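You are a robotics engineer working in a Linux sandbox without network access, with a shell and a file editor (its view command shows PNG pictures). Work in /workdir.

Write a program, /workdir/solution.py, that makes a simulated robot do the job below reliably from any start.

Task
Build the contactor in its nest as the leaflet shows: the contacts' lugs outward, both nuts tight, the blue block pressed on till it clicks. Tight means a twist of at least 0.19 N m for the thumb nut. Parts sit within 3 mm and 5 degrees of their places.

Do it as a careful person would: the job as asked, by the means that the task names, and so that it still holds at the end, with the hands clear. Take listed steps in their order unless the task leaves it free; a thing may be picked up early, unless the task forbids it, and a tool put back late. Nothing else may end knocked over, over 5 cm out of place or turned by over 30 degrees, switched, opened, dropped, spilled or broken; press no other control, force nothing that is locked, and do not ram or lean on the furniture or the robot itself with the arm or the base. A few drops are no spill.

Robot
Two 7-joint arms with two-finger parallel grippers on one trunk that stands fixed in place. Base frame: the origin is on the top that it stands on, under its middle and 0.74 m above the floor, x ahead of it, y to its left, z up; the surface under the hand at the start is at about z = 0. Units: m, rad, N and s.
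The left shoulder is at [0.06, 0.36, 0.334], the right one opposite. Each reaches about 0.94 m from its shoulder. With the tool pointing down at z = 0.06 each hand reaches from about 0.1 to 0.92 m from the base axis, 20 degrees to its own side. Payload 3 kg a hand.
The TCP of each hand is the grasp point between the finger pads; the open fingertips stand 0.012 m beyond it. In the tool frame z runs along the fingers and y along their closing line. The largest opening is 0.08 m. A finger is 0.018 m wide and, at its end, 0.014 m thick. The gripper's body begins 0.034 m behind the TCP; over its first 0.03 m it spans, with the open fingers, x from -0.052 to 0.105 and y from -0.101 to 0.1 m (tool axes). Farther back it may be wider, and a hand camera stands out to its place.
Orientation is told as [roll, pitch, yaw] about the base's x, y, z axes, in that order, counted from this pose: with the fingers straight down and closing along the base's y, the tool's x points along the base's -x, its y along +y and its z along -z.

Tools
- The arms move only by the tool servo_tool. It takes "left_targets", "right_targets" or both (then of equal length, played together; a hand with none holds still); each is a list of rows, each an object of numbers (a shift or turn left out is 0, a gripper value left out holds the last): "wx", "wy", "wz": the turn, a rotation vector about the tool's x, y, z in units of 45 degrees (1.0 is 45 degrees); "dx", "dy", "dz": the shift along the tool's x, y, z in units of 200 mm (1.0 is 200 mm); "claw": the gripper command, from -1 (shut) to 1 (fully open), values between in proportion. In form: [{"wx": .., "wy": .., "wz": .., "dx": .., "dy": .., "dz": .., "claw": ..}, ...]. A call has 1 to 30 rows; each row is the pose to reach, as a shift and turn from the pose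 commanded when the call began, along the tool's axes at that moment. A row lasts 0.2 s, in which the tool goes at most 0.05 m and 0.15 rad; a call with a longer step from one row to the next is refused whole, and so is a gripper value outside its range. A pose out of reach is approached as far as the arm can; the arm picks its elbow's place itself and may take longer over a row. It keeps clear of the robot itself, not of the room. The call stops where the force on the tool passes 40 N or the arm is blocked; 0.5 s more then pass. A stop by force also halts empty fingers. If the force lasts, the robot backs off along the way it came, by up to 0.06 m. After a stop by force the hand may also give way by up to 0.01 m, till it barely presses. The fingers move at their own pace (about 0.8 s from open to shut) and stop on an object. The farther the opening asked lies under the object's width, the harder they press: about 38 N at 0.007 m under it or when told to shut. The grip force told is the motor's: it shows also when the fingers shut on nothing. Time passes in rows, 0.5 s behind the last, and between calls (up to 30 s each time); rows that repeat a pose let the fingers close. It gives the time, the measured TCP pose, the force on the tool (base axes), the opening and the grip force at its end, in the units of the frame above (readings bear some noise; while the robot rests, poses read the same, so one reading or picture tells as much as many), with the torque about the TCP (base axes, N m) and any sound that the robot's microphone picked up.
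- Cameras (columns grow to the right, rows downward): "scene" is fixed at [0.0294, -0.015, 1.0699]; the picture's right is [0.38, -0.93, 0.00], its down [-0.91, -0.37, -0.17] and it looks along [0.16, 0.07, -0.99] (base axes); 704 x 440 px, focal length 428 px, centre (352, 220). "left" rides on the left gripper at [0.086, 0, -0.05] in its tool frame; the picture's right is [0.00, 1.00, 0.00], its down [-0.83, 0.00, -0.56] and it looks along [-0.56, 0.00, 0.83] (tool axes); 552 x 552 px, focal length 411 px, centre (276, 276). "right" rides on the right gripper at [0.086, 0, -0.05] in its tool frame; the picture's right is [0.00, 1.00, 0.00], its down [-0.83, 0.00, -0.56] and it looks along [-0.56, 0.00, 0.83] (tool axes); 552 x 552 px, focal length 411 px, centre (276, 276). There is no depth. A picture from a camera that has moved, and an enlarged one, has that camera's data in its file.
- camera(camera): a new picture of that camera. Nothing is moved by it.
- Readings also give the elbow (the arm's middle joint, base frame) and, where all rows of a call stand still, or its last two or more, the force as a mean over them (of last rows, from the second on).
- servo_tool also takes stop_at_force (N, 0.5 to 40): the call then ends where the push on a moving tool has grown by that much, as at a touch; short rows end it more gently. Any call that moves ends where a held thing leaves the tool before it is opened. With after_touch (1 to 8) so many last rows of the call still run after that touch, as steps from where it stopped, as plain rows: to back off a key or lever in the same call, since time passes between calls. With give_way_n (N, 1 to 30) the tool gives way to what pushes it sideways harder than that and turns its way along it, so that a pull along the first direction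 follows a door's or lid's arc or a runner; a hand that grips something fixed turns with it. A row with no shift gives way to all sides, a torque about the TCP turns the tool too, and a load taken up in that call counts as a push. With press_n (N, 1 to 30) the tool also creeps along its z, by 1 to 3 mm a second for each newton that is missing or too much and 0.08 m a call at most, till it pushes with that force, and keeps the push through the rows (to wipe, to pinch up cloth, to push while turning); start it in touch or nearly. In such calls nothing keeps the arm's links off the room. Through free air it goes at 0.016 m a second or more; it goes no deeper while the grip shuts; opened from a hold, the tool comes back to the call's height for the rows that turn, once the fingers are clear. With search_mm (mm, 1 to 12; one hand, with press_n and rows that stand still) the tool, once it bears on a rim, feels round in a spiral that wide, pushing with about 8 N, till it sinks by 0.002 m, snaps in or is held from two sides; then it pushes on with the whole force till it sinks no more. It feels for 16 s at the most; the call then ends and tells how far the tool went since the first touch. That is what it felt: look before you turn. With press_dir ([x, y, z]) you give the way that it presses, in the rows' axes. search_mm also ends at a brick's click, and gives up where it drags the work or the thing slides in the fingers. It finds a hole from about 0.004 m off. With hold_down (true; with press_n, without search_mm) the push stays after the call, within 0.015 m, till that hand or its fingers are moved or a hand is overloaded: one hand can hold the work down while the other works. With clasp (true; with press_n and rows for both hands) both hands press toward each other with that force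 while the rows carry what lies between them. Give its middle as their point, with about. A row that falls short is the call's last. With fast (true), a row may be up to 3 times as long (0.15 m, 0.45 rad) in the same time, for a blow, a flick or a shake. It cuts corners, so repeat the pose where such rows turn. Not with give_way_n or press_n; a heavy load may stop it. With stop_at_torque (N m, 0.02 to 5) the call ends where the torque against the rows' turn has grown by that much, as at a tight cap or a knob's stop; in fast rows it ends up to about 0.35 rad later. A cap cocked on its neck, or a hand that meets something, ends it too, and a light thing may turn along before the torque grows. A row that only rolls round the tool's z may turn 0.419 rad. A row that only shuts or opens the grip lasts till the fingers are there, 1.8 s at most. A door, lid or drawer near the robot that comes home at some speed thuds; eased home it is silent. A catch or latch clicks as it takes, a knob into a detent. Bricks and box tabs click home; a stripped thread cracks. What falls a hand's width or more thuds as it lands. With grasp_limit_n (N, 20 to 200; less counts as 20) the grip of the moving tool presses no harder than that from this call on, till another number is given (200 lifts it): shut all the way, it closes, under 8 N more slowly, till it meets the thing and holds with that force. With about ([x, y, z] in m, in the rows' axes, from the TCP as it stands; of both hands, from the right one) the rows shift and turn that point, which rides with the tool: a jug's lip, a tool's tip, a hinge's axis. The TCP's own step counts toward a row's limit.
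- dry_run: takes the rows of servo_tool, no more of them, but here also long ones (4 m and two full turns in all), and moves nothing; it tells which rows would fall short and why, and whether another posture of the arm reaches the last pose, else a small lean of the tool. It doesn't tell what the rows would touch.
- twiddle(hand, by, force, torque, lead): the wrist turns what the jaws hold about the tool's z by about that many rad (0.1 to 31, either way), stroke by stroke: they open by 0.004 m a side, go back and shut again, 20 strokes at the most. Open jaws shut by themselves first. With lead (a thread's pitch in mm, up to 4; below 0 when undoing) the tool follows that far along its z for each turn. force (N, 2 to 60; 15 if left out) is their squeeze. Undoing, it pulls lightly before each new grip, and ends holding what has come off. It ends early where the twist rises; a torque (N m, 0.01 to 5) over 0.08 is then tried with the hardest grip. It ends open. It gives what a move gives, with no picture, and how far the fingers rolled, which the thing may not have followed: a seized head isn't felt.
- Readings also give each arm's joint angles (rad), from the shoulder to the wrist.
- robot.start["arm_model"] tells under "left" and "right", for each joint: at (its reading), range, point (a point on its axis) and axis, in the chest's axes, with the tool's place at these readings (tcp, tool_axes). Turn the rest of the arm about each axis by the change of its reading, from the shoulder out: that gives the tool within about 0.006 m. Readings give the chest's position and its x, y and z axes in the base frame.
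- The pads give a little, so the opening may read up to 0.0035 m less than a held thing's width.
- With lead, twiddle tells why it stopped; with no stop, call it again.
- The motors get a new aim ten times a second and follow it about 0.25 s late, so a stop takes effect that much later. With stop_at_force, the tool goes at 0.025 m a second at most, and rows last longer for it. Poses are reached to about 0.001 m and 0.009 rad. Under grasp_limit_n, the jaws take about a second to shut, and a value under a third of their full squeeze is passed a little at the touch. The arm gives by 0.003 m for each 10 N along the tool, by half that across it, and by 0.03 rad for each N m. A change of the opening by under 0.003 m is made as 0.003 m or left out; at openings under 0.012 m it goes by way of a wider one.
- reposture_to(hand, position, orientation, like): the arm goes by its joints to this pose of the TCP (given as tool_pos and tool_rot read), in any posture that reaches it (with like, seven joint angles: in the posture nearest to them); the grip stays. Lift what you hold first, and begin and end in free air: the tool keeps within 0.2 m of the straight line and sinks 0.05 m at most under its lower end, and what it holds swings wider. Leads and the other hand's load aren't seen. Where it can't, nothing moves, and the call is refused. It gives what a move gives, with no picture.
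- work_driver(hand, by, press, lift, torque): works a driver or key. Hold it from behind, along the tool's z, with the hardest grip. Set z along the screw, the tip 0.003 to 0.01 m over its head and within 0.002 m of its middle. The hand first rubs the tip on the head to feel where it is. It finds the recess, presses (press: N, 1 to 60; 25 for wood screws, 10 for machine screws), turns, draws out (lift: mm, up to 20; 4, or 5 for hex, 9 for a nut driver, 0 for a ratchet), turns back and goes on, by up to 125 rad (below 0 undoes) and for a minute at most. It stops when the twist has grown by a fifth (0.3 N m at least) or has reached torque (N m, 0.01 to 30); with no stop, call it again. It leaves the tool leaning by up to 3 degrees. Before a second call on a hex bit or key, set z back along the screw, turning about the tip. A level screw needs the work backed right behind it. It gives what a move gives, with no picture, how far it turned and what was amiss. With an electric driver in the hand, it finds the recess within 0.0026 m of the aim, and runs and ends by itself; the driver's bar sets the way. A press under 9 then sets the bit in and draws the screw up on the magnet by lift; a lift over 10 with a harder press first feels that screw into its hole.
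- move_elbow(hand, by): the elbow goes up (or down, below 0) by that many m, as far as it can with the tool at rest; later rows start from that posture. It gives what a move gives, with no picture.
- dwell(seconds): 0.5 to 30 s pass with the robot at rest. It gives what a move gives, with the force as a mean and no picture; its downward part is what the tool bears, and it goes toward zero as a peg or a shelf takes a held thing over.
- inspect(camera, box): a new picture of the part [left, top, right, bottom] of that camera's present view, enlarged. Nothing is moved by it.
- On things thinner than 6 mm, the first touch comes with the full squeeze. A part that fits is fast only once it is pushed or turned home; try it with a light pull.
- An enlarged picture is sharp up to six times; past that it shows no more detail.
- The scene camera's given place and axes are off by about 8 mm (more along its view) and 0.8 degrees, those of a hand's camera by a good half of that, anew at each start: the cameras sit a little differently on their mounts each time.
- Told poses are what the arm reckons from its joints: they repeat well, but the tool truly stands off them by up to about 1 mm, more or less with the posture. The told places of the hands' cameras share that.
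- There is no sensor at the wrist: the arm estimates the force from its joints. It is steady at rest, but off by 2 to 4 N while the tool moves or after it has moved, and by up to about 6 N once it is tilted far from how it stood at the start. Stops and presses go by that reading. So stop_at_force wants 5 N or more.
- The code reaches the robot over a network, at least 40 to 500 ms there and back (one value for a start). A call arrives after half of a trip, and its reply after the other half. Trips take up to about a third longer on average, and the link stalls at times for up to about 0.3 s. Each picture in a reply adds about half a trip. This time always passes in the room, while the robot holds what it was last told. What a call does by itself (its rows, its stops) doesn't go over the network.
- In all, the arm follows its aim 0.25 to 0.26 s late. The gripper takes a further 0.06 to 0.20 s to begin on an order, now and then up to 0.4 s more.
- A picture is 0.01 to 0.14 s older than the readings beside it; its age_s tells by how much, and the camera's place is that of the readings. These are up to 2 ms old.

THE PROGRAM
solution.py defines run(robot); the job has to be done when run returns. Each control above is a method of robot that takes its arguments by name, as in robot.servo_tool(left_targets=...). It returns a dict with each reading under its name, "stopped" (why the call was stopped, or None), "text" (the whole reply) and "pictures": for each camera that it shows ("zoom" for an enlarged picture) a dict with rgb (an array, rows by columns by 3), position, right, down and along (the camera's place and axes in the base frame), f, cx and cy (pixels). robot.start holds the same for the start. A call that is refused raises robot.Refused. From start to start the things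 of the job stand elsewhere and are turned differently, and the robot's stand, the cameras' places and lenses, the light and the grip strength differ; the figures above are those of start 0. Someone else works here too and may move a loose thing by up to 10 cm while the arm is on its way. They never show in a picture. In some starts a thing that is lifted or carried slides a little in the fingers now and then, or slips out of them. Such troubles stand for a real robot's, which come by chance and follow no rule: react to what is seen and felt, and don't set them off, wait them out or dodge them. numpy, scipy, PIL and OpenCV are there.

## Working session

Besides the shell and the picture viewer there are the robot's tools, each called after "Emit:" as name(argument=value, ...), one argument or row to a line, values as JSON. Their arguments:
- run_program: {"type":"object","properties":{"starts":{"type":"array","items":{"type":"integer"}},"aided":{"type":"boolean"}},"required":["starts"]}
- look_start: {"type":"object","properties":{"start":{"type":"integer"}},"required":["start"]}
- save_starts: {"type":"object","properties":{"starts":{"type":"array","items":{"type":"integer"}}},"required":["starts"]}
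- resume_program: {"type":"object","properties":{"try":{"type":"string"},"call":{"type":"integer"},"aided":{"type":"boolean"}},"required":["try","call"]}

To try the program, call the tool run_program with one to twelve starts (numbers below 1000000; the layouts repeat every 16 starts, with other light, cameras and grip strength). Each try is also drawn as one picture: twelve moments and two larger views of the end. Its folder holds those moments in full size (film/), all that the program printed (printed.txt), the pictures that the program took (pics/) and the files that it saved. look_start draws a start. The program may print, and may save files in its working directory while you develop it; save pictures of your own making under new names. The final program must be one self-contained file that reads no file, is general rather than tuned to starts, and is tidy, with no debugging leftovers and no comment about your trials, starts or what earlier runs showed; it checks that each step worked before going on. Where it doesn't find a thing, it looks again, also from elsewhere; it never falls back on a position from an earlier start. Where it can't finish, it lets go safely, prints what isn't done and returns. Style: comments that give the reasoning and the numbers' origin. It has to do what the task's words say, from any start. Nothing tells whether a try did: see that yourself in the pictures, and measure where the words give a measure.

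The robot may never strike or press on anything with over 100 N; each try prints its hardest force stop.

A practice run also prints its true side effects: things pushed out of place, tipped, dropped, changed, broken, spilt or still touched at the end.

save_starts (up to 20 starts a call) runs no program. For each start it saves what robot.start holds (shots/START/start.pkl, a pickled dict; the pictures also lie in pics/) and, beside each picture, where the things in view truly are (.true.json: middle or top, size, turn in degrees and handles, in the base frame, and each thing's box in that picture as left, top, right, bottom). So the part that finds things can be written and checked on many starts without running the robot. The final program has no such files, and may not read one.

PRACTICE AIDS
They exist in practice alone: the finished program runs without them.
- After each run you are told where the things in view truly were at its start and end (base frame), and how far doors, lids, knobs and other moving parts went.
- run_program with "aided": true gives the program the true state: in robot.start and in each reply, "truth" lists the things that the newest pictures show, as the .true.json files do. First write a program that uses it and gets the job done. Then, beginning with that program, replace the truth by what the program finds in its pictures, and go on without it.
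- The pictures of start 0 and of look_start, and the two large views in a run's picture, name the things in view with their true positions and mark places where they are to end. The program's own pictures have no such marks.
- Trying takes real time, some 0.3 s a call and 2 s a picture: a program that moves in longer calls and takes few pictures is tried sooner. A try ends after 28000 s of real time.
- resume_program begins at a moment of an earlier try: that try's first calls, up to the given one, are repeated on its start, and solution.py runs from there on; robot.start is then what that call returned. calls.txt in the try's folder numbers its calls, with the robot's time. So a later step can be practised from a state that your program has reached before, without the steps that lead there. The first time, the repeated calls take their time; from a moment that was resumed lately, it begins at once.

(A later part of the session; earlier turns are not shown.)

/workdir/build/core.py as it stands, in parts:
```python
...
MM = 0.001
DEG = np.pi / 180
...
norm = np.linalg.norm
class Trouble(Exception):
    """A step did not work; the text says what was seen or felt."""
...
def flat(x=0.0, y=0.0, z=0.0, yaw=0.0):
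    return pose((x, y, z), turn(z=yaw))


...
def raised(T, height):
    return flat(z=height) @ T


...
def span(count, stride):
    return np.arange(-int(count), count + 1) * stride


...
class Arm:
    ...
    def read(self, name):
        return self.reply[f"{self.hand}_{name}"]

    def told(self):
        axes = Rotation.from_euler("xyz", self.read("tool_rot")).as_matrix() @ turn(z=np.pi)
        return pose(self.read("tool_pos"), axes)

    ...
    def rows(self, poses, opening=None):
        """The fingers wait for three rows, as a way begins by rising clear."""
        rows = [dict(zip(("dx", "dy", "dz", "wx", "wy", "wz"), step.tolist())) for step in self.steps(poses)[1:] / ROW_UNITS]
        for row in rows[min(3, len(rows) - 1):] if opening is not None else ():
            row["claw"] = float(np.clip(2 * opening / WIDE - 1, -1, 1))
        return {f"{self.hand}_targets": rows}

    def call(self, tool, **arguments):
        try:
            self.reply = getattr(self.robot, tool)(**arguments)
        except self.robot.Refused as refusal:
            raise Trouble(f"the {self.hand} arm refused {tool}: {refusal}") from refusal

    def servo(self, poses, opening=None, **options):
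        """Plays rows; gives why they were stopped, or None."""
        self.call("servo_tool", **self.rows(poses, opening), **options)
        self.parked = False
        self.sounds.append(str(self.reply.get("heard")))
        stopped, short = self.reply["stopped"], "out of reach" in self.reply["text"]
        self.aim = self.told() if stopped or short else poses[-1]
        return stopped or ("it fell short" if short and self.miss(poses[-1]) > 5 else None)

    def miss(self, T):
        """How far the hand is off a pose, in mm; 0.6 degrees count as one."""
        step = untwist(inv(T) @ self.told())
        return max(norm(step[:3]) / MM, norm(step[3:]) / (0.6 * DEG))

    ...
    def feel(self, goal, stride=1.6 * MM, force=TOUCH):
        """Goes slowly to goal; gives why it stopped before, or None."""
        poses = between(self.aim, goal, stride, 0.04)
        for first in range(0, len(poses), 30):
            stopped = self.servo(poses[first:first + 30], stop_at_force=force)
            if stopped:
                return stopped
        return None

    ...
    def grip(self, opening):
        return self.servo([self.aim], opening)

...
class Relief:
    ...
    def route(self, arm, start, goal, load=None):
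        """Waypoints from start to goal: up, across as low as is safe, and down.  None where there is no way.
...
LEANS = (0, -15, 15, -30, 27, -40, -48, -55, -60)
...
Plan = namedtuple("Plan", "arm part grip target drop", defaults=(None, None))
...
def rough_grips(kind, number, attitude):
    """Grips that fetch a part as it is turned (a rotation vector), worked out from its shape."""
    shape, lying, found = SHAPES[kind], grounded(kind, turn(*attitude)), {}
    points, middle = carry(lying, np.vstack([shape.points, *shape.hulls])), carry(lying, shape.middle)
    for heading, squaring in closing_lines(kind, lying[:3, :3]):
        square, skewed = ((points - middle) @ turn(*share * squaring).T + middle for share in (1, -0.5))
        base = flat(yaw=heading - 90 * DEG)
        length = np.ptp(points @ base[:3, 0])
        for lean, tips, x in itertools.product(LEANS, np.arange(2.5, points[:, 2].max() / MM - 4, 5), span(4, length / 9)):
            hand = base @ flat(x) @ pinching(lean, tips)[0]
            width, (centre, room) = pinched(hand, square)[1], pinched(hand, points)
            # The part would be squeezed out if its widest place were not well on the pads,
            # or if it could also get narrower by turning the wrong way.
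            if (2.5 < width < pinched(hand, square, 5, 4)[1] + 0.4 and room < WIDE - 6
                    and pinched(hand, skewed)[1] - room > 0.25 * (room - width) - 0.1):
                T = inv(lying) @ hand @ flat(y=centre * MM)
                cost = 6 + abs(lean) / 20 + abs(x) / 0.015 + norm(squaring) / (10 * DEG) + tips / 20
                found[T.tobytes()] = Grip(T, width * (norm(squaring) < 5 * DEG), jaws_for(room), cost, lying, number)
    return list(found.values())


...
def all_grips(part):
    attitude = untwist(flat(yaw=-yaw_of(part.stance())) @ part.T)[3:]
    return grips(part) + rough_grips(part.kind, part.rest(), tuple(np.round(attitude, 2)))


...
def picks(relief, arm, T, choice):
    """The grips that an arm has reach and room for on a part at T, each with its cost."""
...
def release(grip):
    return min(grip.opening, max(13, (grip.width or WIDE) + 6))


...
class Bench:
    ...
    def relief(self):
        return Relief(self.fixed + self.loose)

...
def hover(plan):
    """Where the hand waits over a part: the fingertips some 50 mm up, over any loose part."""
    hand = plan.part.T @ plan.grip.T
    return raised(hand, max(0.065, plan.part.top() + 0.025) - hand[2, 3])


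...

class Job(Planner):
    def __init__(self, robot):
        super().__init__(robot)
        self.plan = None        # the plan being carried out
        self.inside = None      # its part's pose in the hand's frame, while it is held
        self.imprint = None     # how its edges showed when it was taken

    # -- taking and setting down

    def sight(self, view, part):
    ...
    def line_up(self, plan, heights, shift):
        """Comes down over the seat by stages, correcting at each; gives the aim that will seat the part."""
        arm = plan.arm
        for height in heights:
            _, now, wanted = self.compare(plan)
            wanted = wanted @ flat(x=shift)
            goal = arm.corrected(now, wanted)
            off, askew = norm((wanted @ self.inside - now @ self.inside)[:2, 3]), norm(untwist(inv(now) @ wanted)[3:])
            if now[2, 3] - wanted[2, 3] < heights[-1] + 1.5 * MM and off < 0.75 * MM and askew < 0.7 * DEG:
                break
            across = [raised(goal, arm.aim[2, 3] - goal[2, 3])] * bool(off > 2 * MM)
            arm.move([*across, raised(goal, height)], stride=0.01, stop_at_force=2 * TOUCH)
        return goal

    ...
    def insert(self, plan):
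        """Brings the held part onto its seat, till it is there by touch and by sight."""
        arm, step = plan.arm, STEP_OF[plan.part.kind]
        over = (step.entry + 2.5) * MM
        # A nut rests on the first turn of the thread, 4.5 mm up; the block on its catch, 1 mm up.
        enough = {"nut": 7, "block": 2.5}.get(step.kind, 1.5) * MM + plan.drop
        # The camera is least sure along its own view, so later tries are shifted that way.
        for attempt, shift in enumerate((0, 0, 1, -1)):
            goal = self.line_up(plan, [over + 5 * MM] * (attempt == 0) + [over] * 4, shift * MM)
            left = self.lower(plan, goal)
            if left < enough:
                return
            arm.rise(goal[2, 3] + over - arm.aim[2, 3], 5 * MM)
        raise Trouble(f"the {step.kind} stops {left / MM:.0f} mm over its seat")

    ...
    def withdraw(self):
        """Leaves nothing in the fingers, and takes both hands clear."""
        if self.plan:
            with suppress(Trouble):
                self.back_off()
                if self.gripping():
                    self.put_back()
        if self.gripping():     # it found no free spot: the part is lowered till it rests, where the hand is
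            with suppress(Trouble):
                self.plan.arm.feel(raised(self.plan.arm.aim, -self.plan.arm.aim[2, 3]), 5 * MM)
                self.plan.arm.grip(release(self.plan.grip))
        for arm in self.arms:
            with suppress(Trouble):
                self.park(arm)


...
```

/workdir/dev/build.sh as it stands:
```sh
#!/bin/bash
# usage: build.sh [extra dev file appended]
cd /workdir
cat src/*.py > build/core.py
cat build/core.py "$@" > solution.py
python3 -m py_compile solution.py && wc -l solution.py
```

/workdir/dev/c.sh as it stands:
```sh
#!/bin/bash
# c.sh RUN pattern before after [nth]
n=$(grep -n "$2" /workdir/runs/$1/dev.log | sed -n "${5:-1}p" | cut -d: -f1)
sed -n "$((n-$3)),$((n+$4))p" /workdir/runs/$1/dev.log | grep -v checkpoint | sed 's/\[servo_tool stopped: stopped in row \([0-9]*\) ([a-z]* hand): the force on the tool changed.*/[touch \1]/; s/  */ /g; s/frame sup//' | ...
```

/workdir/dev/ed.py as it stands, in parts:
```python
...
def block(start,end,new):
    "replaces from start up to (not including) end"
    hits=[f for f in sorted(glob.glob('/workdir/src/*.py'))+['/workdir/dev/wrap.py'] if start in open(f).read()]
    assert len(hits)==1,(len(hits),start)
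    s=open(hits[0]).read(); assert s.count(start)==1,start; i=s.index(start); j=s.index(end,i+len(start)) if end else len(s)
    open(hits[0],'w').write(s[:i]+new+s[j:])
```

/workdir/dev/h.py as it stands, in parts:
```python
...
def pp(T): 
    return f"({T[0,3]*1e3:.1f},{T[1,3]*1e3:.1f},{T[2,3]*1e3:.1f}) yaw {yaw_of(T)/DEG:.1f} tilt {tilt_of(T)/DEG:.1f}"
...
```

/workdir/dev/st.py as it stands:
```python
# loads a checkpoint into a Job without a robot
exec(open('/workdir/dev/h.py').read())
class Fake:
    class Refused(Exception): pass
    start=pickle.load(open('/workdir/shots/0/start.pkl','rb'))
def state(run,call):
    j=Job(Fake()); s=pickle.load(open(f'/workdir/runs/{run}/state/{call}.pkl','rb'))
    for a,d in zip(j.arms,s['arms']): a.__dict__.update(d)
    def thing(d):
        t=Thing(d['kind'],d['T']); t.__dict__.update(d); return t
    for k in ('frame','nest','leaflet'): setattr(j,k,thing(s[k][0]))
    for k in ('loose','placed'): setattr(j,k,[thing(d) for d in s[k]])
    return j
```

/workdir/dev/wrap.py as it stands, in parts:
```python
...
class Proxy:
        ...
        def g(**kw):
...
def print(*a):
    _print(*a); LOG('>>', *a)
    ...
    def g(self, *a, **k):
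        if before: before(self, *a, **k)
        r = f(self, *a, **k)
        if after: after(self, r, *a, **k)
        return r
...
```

```bash
cd /workdir && python3 - <<'EOF'
import sys; sys.path.insert(0,'/workdir/dev'); from ed import *
sub('''        for lean, tips, x in itertools.product(LEANS, np.arange(2.5, points[:, 2].max() / MM - 4, 5), span(4, length / 9)):
''','''        heights = [2.5, *np.arange(5, points[:, 2].max() / MM - 4, 5)]
        for lean, tips, x in itertools.product(LEANS, heights, span(4, length / 9)):
''')
sub('''norm(squaring) / (10 * DEG) + tips / 20
''','''norm(squaring) / (10 * DEG) + tips / 20 + (tips < 5)
''')
block('''    def servo(self, poses''','''    def miss(self''','''    def servo(self, poses, opening=None, **options):
        """Plays rows; gives why they were stopped, or None."""
        self.call("servo_tool", **self.rows(poses, opening), **options)
        self.parked = False
        self.sounds.append(str(self.reply.get("heard")))
        stopped, short = self.reply["stopped"], "out of reach" in self.reply["text"]
        self.aim = self.told() if stopped or short else poses[-1]
        if short and not stopped and self.miss(poses[-1]) > 5:
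            raise Trouble(f"the {self.hand} arm fell short of its aim")
        return stopped

''')
sub('''        """Goes slowly to goal; gives why it stopped before, or None."""''','''        """Goes slowly to goal, or till it touches something; gives why it stopped, or None."""''')
sub('''                self.plan.arm.feel(raised(self.plan.arm.aim, -self.plan.arm.aim[2, 3]), 5 * MM)
                self.plan.arm.grip(release(self.plan.grip))
''','''                self.plan.arm.feel(raised(self.plan.arm.aim, -self.plan.arm.aim[2, 3]), 5 * MM)
            with suppress(Trouble):
                self.plan.arm.grip(release(self.plan.grip))
''')
EOF
grep -n "servo(\|\.grip(\|\.feel(" src/*.py | cut -c1-150
cat > /tmp/t4.py <<'EOF'
exec(open('/workdir/dev/st.py').read())
j=state('034_start44',512)
part=min((p for p in j.loose if p.kind=='bridge'),key=lambda p:norm(p.T[:2,3])); T0=part.T
for dx,dy in ((0,0),(2,0),(-2,0),(0,2),(0,-2),(0,4),(0,-4),(-4,0)):
  part.T=flat(dx*MM,dy*MM)@T0; relief=j.relief()
  for arm in j.arms:
    arm.aim=arm.home
    r=sorted(picks(relief,arm,part.T,all_grips(part)),key=rating_of)
    r=[(c,g) for c,g in r if relief.route(arm,arm.aim,hover(Plan(arm,part,g))) is not None]
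    print(dx,dy,arm.hand,len(r),*('| %.1f '%c+pp(part.T@g.T) for c,g in r[:2]))
EOF
python3 /tmp/t4.py
```

```text
src/50_arm.py:82:    def servo(self, poses, opening=None, **options):
src/50_arm.py:104:            stopped, poses = self.servo(poses[:count], opening, **options), poses[count:]
src/50_arm.py:108:            self.servo([self.aim] * 5)
src/50_arm.py:124:            stopped = self.servo(poses[first:first + 30], stop_at_force=force)
src/50_arm.py:139:        return self.servo([self.aim], opening)
src/50_arm.py:144:        self.servo([self.aim] * 15, press_n=force)
src/50_arm.py:146:        self.servo([raised(self.aim, max(0.0, self.read("wrist_force")[2] - resting) * 0.3 * MM)] * 3)
src/90_job.py:192:        if arm.feel(goal, 4 * MM):
src/90_job.py:217:        if arm.grip(0) or arm.opening < 1 or grip.width and abs(arm.opening - grip.width + 1) > 4:
src/90_job.py:244:        plan.arm.grip(release(plan.grip))
src/90_job.py:265:        arm.feel(raised(goal, 6 * MM), 4 * MM) or arm.feel(raised(goal, -1.5 * MM))
src/90_job.py:312:            stopped = plan.arm.feel(raised(goal, height))
src/90_job.py:365:            arm.grip(plan.grip.opening)
src/90_job.py:463:            arm.grip(max(arm.opening, release(self.plan.grip)))
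src/90_job.py:532:                self.plan.arm.feel(raised(self.plan.arm.aim, -self.plan.arm.aim[2, 3]), 5 * MM)
src/90_job.py:534:                self.plan.arm.grip(release(self.plan.grip))
0 0 left 0
0 0 right 10 | 15.3 (5.3,-105.8,18.9) yaw -103.3 tilt 15.0 | 15.5 (6.3,-108.0,18.9) yaw -83.3 tilt 15.0
2 0 left 0
2 0 right 6 | 15.2 (8.3,-108.0,18.9) yaw -83.3 tilt 15.0 | 15.8 (7.3,-105.8,18.9) yaw -103.3 tilt 15.0
-2 0 left 0
-2 0 right 10 | 14.9 (3.3,-105.8,18.9) yaw -103.3 tilt 15.0 | 15.8 (4.3,-108.0,18.9) yaw -83.3 tilt 15.0
0 2 left 0
0 2 right 9 | 16.0 (5.3,-103.8,18.9) yaw -103.3 tilt 15.0 | 16.3 (6.3,-106.0,18.9) yaw -83.3 tilt 15.0
0 -2 left 4 | 11.4 (21.3,-92.8,17.5) yaw 166.7 tilt 40.0 | 11.7 (22.1,-93.0,17.2) yaw 166.7 tilt 48.0
0 -2 right 11 | 14.6 (5.3,-107.8,18.9) yaw -103.3 tilt 15.0 | 14.7 (6.3,-110.0,18.9) yaw -83.3 tilt 15.0
0 4 left 0
0 4 right 8 | 17.1 (6.3,-104.0,18.9) yaw -83.3 tilt 15.0 | 19.0 (7.2,-93.9,17.0) yaw -103.3 tilt 0.0
0 -4 left 12 | 5.3 (15.3,-93.4,19.7) yaw 166.7 tilt 48.0 | 10.7 (18.7,-94.2,19.7) yaw 166.7 tilt 48.0
0 -4 right 16 | 13.3 (9.5,-92.0,17.5) yaw -103.3 tilt 0.0 | 13.6 (15.3,-93.4,19.7) yaw 166.7 tilt 48.0
-4 0 left 0
-4 0 right 9 | 15.1 (1.3,-105.8,18.9) yaw -103.3 tilt 15.0 | 16.0 (2.3,-108.0,18.9) yaw -83.3 tilt 15.0
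```

```bash
cd /workdir && dev/c.sh 034_start39 "has turned" 8 12 | cut -c1-170; echo ------; dev/c.sh 034_start53 "stops 33" 42 45 | cut -c1-170
```

```text
 188 PICK carrier right (139,170,0) 20d w 73.8 hand (139,170,28) -70d -> MAT (420,-280,0) 30d drop None rest 0 0
 199 took 1.1 -0.1 -0.0 -0.1 0.1 0.0 z 1.0 sup 0.88 open 73.7 pic 58
 204 held 1.3 -0.2 -5.5 0.0 1.0 -0.1 sup 0.80 open 73.5 pic 59
 206 [touch 5]
 210 [dry] row 8, 9 (row 8: the arm would meet the robot's body; short by 0.026 m and 0.0 rad; no clear po
 215 PICK spring left (144,272,-0) -0d w 31.6 hand (147,267,21) 120d tilt 55 -> MAT (320,280,0) 90d drop None rest 0 0
 222 took 2.1 0.7 -3.6 -0.1 -0.0 0.0 z 0.2 sup 0.58 open 29.7 pic 62
 227 >> Setback: the spring has turned in the fingers
 227 RECOVER at (326,283,47) -150d tilt 55 gripping True
 232 held 2.1 0.7 -3.6 -0.1 -0.0 0.0 sup 0.42 open 29.7 pic 64
 234 [touch 5]
 241 PICK spring right (341,320,0) 60d w 31.6 hand (341,320,16) -40d -> (0,-0,40) -40d drop 0.0 rest 0 0
 249 took 1.3 -0.1 0.0 0.0 0.1 0.0 z 0.5 sup 0.76 open 30.5 pic 67
 253 held 1.3 -0.2 0.1 0.0 0.1 0.0 sup 0.67 open 30.5 pic 68
 253 off 0.7 -0.5 22.4 -0.0 -0.1 0.4  0.82 F [-0.7, -2.4, -1.5]
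 255 held 1.4 -0.2 0.1 0.0 0.0 0.0 sup 0.63 open 30.5 pic 69
 255 off -0.0 0.0 13.8 -0.1 0.0 -0.1  0.82 F [-0.8, -0.8, 0.9]
 257 held 1.4 -0.2 0.1 -0.0 0.1 0.0 sup 0.67 open 30.5 pic 70
 257 off 0.0 0.0 8.2 -0.0 0.0 -0.1  0.83 F [-0.9, -1.3, 0.1]

------
 771 off -0.1 -0.2 7.4 0.1 -0.0 -0.1  0.82 F [0.1, -1.5, 0.2]
 773 held 0.8 -0.3 0.9 0.1 0.1 -0.3 sup 0.86 open 45.6 pic 198
 773 off -0.1 -0.3 2.9 0.2 -0.0 -0.2  0.83 F [0.6, -2.8, -0.1]
 773 left 2.9
 777 SITS bridge 0.1 -0.1 0.2 0.0 0.4 -0.2 sup 0.98 0.61 0.55 0.50 0.60 pic 199
 778 PICK chute left (355,-74,1) 0d w 49.9 hand (355,-74,35) 0d -> (0,0,76) 0d drop 0.0 rest 0 0
 785 took -0.1 -0.2 -0.0 -0.1 -0.0 0.0 z 0.5 sup 0.92 open 49.5 pic 201
 789 held -0.1 -0.3 -0.0 -0.1 0.0 0.0 sup 0.88 open 49.5 pic 202
 789 off 2.0 -1.8 57.9 0.1 0.1 -0.2  0.72 F [0.5, -1.6, -1.0]
 791 held -0.1 -0.3 -0.0 -0.1 0.0 0.1 sup 0.87 open 49.5 pic 203
 791 off 0.5 0.5 51.5 0.2 0.2 -0.2  0.74 F [0.5, -2.4, 0.2]
 793 held -0.1 -0.3 -0.0 -0.1 0.0 0.1 sup 0.90 open 49.5 pic 204
 793 off -1.0 0.9 46.3 0.2 0.1 -0.2  0.79 F [0.3, -1.6, 1.0]
 795 held -0.1 -0.3 -0.0 -0.1 0.0 0.0 sup 0.89 open 49.5 pic 205
 795 off -0.2 -0.2 46.8 0.2 0.1 -0.2  0.72 F [0.5, -2.8, -0.5]
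 796 [touch 12]
 797 held -0.2 -0.3 -0.0 -0.1 -0.4 0.1 sup 0.92 open 49.5 pic 206
 797 off 0.1 -0.6 32.4 0.2 -0.8 -0.2  0.73 F [0.9, -3.0, -1.8]
 797 left 32.4
 800 held -0.2 -0.3 -0.0 -0.1 -0.4 0.0 sup 0.94 open 49.5 pic 207
 800 off 0.4 -0.4 45.8 -0.1 -0.3 -0.2  0.77 F [-1.6, -2.5, 0.0]
 801 [touch 14]
 802 held -0.4 -0.3 0.1 -0.1 -3.0 0.0 sup 0.88 open 49.5 pic 208
 802 off 0.5 -0.4 29.5 0.0 -2.9 -0.4  0.70 F [0.5, -6.5, -2.2]
 802 left 29.5
 805 held -0.4 -0.3 0.0 -0.1 -3.0 0.1 sup 0.88 open 49.5 pic 209
 805 off 0.6 -0.5 46.9 0.1 -3.2 -0.3  0.70 F [0.5, -3.7, -2.9]
 807 held -0.4 -0.3 0.0 -0.1 -3.0 0.1 sup 0.91 open 49.5 pic 210
 807 off 1.6 0.4 46.9 0.2 0.2 0.5  0.77 F [-0.1, -1.9, -0.9]
 808 [touch 11]
 809 held -0.4 -0.3 0.1 -0.1 -3.1 0.1 sup 0.86 open 49.5 pic 211
 809 off 0.8 0.2 33.2 0.2 0.1 0.4  0.80 F [-0.9, -2.8, -1.5]
 809 left 33.2
 812 held -0.4 -0.3 0.0 -0.1 -3.1 0.0 sup 0.92 open 49.5 pic 212
 812 off 1.1 0.3 45.5 0.2 0.1 0.4  0.75 F [-0.4, -3.5, -0.9]
 814 held -0.4 -0.3 0.0 -0.1 -3.1 0.0 sup 0.94 open 49.5 pic 213
 814 off -0.8 0.5 47.3 0.2 0.2 0.0  0.79 F [0.1, -3.0, -0.4]
 815 [touch 12]
 816 held -0.4 -0.3 0.1 -0.1 -3.2 0.1 sup 0.87 open 49.5 pic 214
 816 off -1.0 0.5 33.0 0.1 -0.1 0.0  0.80 F [-0.2, -4.6, 1.3]
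 816 left 33.0
 818 >> Setback: the chute stops 33 mm over its seat
 818 RECOVER at (250,-200,156) 90d tilt 3 gripping True
 824 held -0.4 -0.2 -5.8 0.0 -3.2 0.0 sup 0.91 open 49.1 pic 215
 826 [touch 5]
 830 PICK chute left (340,20,0) -0d w 49.9 hand (340,20,34) 180d -> (0,0,76) 180d drop 0.0 rest 0 0
 838 took -0.1 -0.2 0.4 0.0 0.4 0.1 z 0.3 sup 0.94 open 49.5 pic 218
 839 [servo_tool stopped: stopped in row 4 (left hand): the held thing left the tool; the commanded pose is now the ]
 839 >> Setback: the left arm stopped on its way: stopped in row 4 (left hand): the held thing left the tool; the commanded pose is now the measured one
 839 RECOVER at (339,18,74) 180d gripping False
 848 new chute (339,21,0) -0d rest 0 pic 223
 849 PICK chute left (339,21,0) -0d w 49.9 hand (339,21,34) -0d -> (0,0,76) -0d drop 0.0 rest 0 0
 853 reconsider chute rest 0 pic 224
 855 reconsider chute rest 0 pic 225
 859 took -0.9 -0.3 0.2 0.2 0.1 -0.1 z 0.5 sup 0.94 open 49.5 pic 226
 863 held -0.8 -0.3 0.1 0.3 0.1 -0.1 sup 0.91 open 49.5 pic 227
 863 off 0.8 -1.1 57.9 0.4 0.1 -0.2  0.72 F [1.4, -3.2, -0.5]
 865 held -0.8 -0.3 0.1 0.3 0.1 -0.1 sup 0.90 open 49.5 pic 228
 865 off 0.3 -0.4 52.2 -0.0 -0.1 -0.1  0.77 F [0.7, -2.5, -2.1]
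 867 held -0.8 -0.3 0.1 0.3 0.1 -0.1 sup 0.91 open 49.5 pic 229
 867 off 0.4 -0.6 46.9 -0.3 0.3 -0.1  0.77 F [0.6, -3.0, -0.3]
 868 [touch 13]
 869 held -1.0 -0.3 0.1 0.3 -0.8 -0.0 sup 0.92 open 49.5 pic 230
 869 off 0.2 -0.8 32.2 0.1 -1.6 -0.1  0.74 F [0.4, -3.0, -1.9]
 869 left 32.2
 872 held -1.0 -0.3 0.1 0.3 -0.9 -0.0 sup 0.94 open 49.5 pic 231
 872 off 0.6 -0.8 45.7 -0.1 -1.2 -0.1  0.73 F [1.2, -2.1, -2.6]
 874 held -1.0 -0.3 0.1 0.3 -0.9 -0.0 sup 0.95 open 49.5 pic 232
 874 off -0.2 0.3 46.6 0.2 -0.0 -0.1  0.75 F [-0.1, -2.1, 0.0]
 877 held -1.0 -0.3 0.1 0.3 -0.9 -0.0 sup 0.90 open 49.5 pic 233
 877 off -0.4 0.1 0.5 -0.0 -0.3 -0.0  0.70 F [0.5, -0.5, 5.1]
 877 left 0.5
 881 SITS chute -0.5 0.2 0.5 -0.2 -0.1 -0.1 sup 0.91 0.90 0.51 0.47 0.44 pic 234
 882 PICK nut left (409,-323,-0) -0d w 24.4 hand (409,-323,18) 160d -> (58,0,108) -100d drop 0.0 rest 0 0
 890 took 0.8 -0.3 1.1 0.1 0.1 0.0 z 0.5 sup 1.00 open 23.4 pic 236
 894 held 0.6 -0.4 1.0 0.1 -0.0 -0.0 sup 0.97 open 23.4 pic 237
 894 off 0.2 1.5 26.4 0.0 0.1 0.0  0.80 F [1.2, -2.3, 0.3]
 896 held 0.6 -0.3 0.9 0.1 -0.0 -0.0 sup 0.96 open 23.4 pic 238
 896 off -0.1 -0.0 19.5 0.0 0.1 0.0  0.81 F [1.4, -2.5, 0.8]
 898 held 0.5 -0.3 0.9 0.1 -0.1 -0.0 sup 0.97 open 23.4 pic 239
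 898 off -0.0 -0.1 14.8 0.0 0.2 0.0  0.83 F [1.5, -2.0, 0.7]
 899 [touch 8]
 900 held 0.3 -0.3 0.8 0.1 -0.2 -0.0 sup 0.88 open 23.4 pic 240
 900 off 0.3 -0.0 5.3 0.1 0.3 0.0  0.79 F [1.0, -3.2, 1.8]
```

```bash
cd /workdir && python3 - <<'EOF'
import glob,re,collections,numpy as np
N=collections.defaultdict(collections.Counter); fails=collections.defaultdict(list); ok=collections.defaultdict(list)
for f in sorted(glob.glob('runs/03[024]_*/dev.log')):
    kind=None; seq=[]; offs=[]
    def flush():
        if seq: N[kind][len(seq)]+=1
        if len(seq)>1: fails[kind].append((f.split('/')[1],list(seq)))
    for l in open(f):
        w=l.split()
        if len(w)>2 and w[1]=='PICK': flush(); kind=w[2]; seq=[]; offs=[]
        if len(w)>2 and w[1]=='off': offs.append([float(x) for x in w[2:8]])
        if len(w)==3 and w[1]=='left':
            o=offs[-2] if kind!='bridge' or len(offs)<3 else offs[-2]
            seq.append((o[0],o[1],o[5],float(w[2])))
    flush()
for k in N: print(k,dict(sorted(N[k].items())))
for k in fails:
    for f,s in fails[k]: print(k,f,' '.join('(%.1f,%.1f,%.1f)->%.0f'%x for x in s))
EOF
```

```text
coil {1: 27}
spring {1: 21, 4: 4}
carrier {1: 23}
rail {1: 46}
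contact {1: 136, 2: 2}
bridge {1: 65, 2: 1, 4: 2}
chute {1: 16, 2: 3, 3: 1, 4: 3}
nut {1: 40, 2: 3, 4: 1}
block {1: 16, 2: 5}
chute 030_start17 (0.2,0.0,-0.2)->32 (0.1,-0.2,-0.1)->43 (-1.0,-0.4,-0.2)->33 (0.7,-0.1,-0.2)->1
chute 030_start19 (0.5,-0.1,-0.2)->33 (0.6,-0.2,-0.2)->33 (0.7,-0.2,-0.2)->0
chute 030_start31 (-0.3,-0.5,-0.3)->33 (0.3,-0.1,-0.1)->1
chute 032_start26 (0.4,-0.4,-0.3)->33 (0.3,0.7,-0.2)->1
chute 034_start35 (0.4,0.3,-0.1)->33 (0.2,0.2,-0.1)->33 (0.5,-0.1,-0.1)->33 (-0.7,0.4,-0.1)->1
chute 034_start53 (-0.2,-0.2,-0.2)->32 (0.4,-0.4,-0.2)->30 (1.6,0.4,0.5)->33 (-0.8,0.5,0.0)->33
chute 034_start53 (0.4,-0.6,-0.1)->32 (-0.2,0.3,-0.1)->0
nut 030_start17 (-0.3,0.0,0.1)->10 (-0.3,0.3,0.1)->5
nut 032_start20 (-0.1,0.3,-0.1)->10 (0.3,-0.1,-0.1)->4
nut 032_start22 (0.2,-0.4,0.0)->12 (0.2,-0.5,-0.0)->5
nut 032_start37 (0.3,0.6,-0.0)->11 (0.4,0.6,-0.0)->11 (0.5,0.3,-0.0)->11 (-0.4,-0.5,-0.1)->4
bridge 030_start24 (0.5,0.3,-0.1)->10 (-0.2,-0.1,-0.1)->2
bridge 034_start33 (0.6,0.0,0.2)->10 (-0.2,-0.3,0.2)->10 (-1.5,0.0,0.2)->10 (1.4,0.0,0.1)->2
bridge 034_start39 (0.1,-0.2,-0.2)->9 (-0.4,0.0,0.2)->8 (0.8,0.0,0.2)->12 (-1.0,0.1,-0.2)->3
block 030_start30 (0.3,-0.2,0.0)->6 (0.3,-0.1,0.0)->2
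block 032_start22 (0.3,-0.3,-0.0)->5 (-0.2,0.2,-0.0)->2
block 032_start26 (0.4,0.6,-0.0)->7 (-0.5,-0.5,-0.1)->1
block 034_start35 (0.0,-0.5,-0.1)->5 (0.1,0.1,-0.1)->1
block 034_start36 (0.5,-0.3,0.1)->5 (-0.2,0.4,0.2)->1
contact 030_start31 (0.3,-0.2,0.1)->11 (0.2,-0.2,0.4)->2
contact 034_start36 (0.6,0.2,0.3)->4 (-0.2,-0.1,0.3)->3
spring 032_start26 (-0.4,-0.2,-0.0)->6 (-0.2,-0.6,-0.0)->4 (0.8,-1.5,-0.0)->6 (-1.1,0.7,-0.0)->-0
spring 032_start37 (0.3,0.4,0.1)->5 (0.3,0.2,0.1)->5 (-0.4,1.1,0.1)->5 (-0.2,-1.3,0.1)->-1
spring 034_start33 (0.4,-0.3,-0.1)->4 (0.2,-0.5,-0.2)->4 (0.4,-0.0,-0.2)->5 (-1.5,0.3,0.1)->1
spring 034_start46 (0.5,-0.0,0.1)->4 (-0.5,0.3,0.0)->4 (0.2,-0.7,0.0)->6 (0.8,1.3,0.0)->-0
```

```bash
cd /workdir && cat > dev/t_bias.py <<'EOF'
import glob,re,collections,numpy as np,sys
A=collections.defaultdict(list); S=collections.defaultdict(list)
for f in sorted(glob.glob(f'runs/{sys.argv[1]}_*/dev.log')):
    kind=None; offs=[]; start=None
    for l in open(f):
        w=l.split()
        if len(w)>2 and w[1]=='PICK':
            kind=w[2]; offs=[]; start=None; m=re.findall(r'\) (-?\d+)d',l); rel=np.radians(int(m[1])-int(m[0])); R=np.array([[np.cos(rel),np.sin(rel)],[-np.sin(rel),np.cos(rel)]]); last=None
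        if len(w)>2 and w[1]=='off':
            o=[float(x) for x in w[2:8]]; offs.append(o)
        if len(w)==3 and w[1]=='left':
            entry=dict(coil=34,spring=6,carrier=5,rail=8,contact=12,bridge=11.5,chute=44,nut=12,block=7)[kind]
            o=[o for o in offs[:-1] if o[2]>entry+0.8]
            good=float(w[2])<dict(nut=7,block=2.5,contact=3.6,bridge=5).get(kind,1.5)
            if o: A[kind].append([*(R@o[-1][:2]),good])
            last=offs[-1] if good else None; offs=[]
        if len(w)>2 and w[1]=='SITS' and last and kind not in('nut','contact','bridge'):
            s=[float(x) for x in w[3:9]]; S[kind].append([*(R@(np.array(s[:2])-last[:2])),s[2]-last[2],*(R@np.array(last[:2])),last[2]]); last=None
for k,v in A.items():
    v=np.array(v); g=v[:,2]>0
    print(k,'ok',g.sum(),np.round(v[g,:2].mean(0),2),np.round(v[g,:2].std(0),2),'fail',(~g).sum(),np.round(v[~g,:2].mean(0),2) if (~g).any() else '',' '.join('(%.1f,%.1f)'%tuple(x[:2]) for x in v[~g]))
for k,v in S.items():
    v=np.array(v); print(k,len(v),'sits-held',np.round(v[:,:3].mean(0),2),np.round(v[:,:3].std(0),2),'held off',np.round(v[:,3:].mean(0),2),np.round(v[:,3:].std(0),2))
EOF
python3 dev/t_bias.py '03[024]'
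```

```text
coil ok 27 [-0.07 -0.02] [0.35 0.37] fail 0  
spring ok 25 [-0.17 -0.12] [0.58 0.28] fail 12 [ 0.45 -0.05] (-0.0,-0.4) (0.4,-0.5) (1.7,-0.1) (0.4,-0.2) (0.2,-0.3) (1.0,0.6) (0.5,0.0) (0.5,-0.3) (0.3,0.3) (-0.1,0.5) (-0.2,-0.5) (0.7,0.3)
carrier ok 23 [ 0.05 -0.04] [0.37 0.35] fail 0  
rail ok 46 [0.05 0.03] [0.32 0.3 ] fail 0  
contact ok 138 [-0.03 -0.01] [0.28 0.35] fail 2 [-0.15 -0.2 ] (0.3,-0.2) (-0.6,-0.2)
bridge ok 63 [0.   0.03] [0.35 0.31] fail 12 [0.24 0.02] (-0.1,-0.1) (0.5,0.3) (-0.3,0.1) (-0.1,0.0) (0.4,0.2) (-0.6,0.0) (0.2,0.3) (1.5,-0.0) (0.3,-0.1) (0.1,-0.2) (0.2,-0.7) (0.8,0.4)
chute ok 22 [-0.09  0.08] [0.33 0.36] fail 15 [0.28 0.09] (-0.2,0.0) (-0.1,0.2) (1.0,0.4) (0.5,-0.1) (0.6,-0.2) (0.3,0.5) (-0.4,0.4) (0.4,0.3) (0.2,0.2) (0.5,-0.1) (-0.2,-0.2) (0.4,-0.4) (1.6,0.4) (-0.8,0.5) (0.4,-0.6)
nut ok 44 [-0.04  0.06] [0.3  0.32] fail 6 [0.31 0.19] (-0.3,0.1) (0.0,0.3) (0.2,0.4) (0.6,0.3) (0.7,0.2) (0.6,-0.1)
block ok 21 [-0.01  0.  ] [0.29 0.35] fail 5 [0.24 0.44] (0.2,0.3) (0.3,0.3) (0.4,0.6) (0.0,0.5) (0.3,0.5)
coil 27 sits-held [-0.06  0.04  0.39] [0.22 0.18 0.21] held off [-0.08 -0.1   0.05] [0.39 0.4  0.18]
spring 25 sits-held [0.28 0.15 0.29] [0.71 0.57 0.48] held off [-0.18 -0.11 -0.16] [0.5  0.36 0.4 ]
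carrier 23 sits-held [-0.02 -0.06  0.36] [0.18 0.13 0.2 ] held off [-0.03  0.04  0.04] [0.29 0.35 0.12]
rail 46 sits-held [ 0.06 -0.   -0.04] [0.14 0.22 0.15] held off [-0.01 -0.    0.12] [0.3  0.33 0.2 ]
chute 22 sits-held [ 0.03  0.02 -0.  ] [0.17 0.23 0.27] held off [0.01 0.09 0.64] [0.42 0.41 0.32]
block 21 sits-held [-0.25 -0.03 -1.22] [0.54 0.52 0.45] held off [-0.53 -0.02  1.08] [0.25 0.23 0.38]
```

```bash
cd /workdir && python3 - <<'EOF'
import sys; sys.path.insert(0,'/workdir/dev'); from ed import *
sub('''            wanted = wanted @ flat(x=shift)
''','''            wanted = wanted @ flat(*shift)
''')
sub('''        # The camera is least sure along its own view, so later tries are shifted that way.
        for attempt, shift in enumerate((0, 0, 1, -1)):
            goal = self.line_up(plan, [over + 5 * MM] * (attempt == 0) + [over] * 4, shift * MM)
''','''        for attempt, shift in enumerate(SHIFTS):
            goal = self.line_up(plan, [over + 5 * MM] * (attempt == 0) + [over] * 4, shift)
''')
sub('''class Job(Planner):
''','''# The aims, in the hand's x and y, of one try after another to seat a part.  The camera looks slantwise along x,
# and is least sure that way: a held part stands some 0.3 mm nearer to it than it seems.  Bores have 0.6 mm of play.
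SHIFTS = (np.array([(0, 0), (0, 0), (-0.9, 0), (0.9, 0), (0, -0.8), (0, 0.8)]) - (0.3, 0)) * MM


class Job(Planner):
''')
EOF
dev/build.sh dev/wrap.py dev/opt.py
```

```text
2402 solution.py
```

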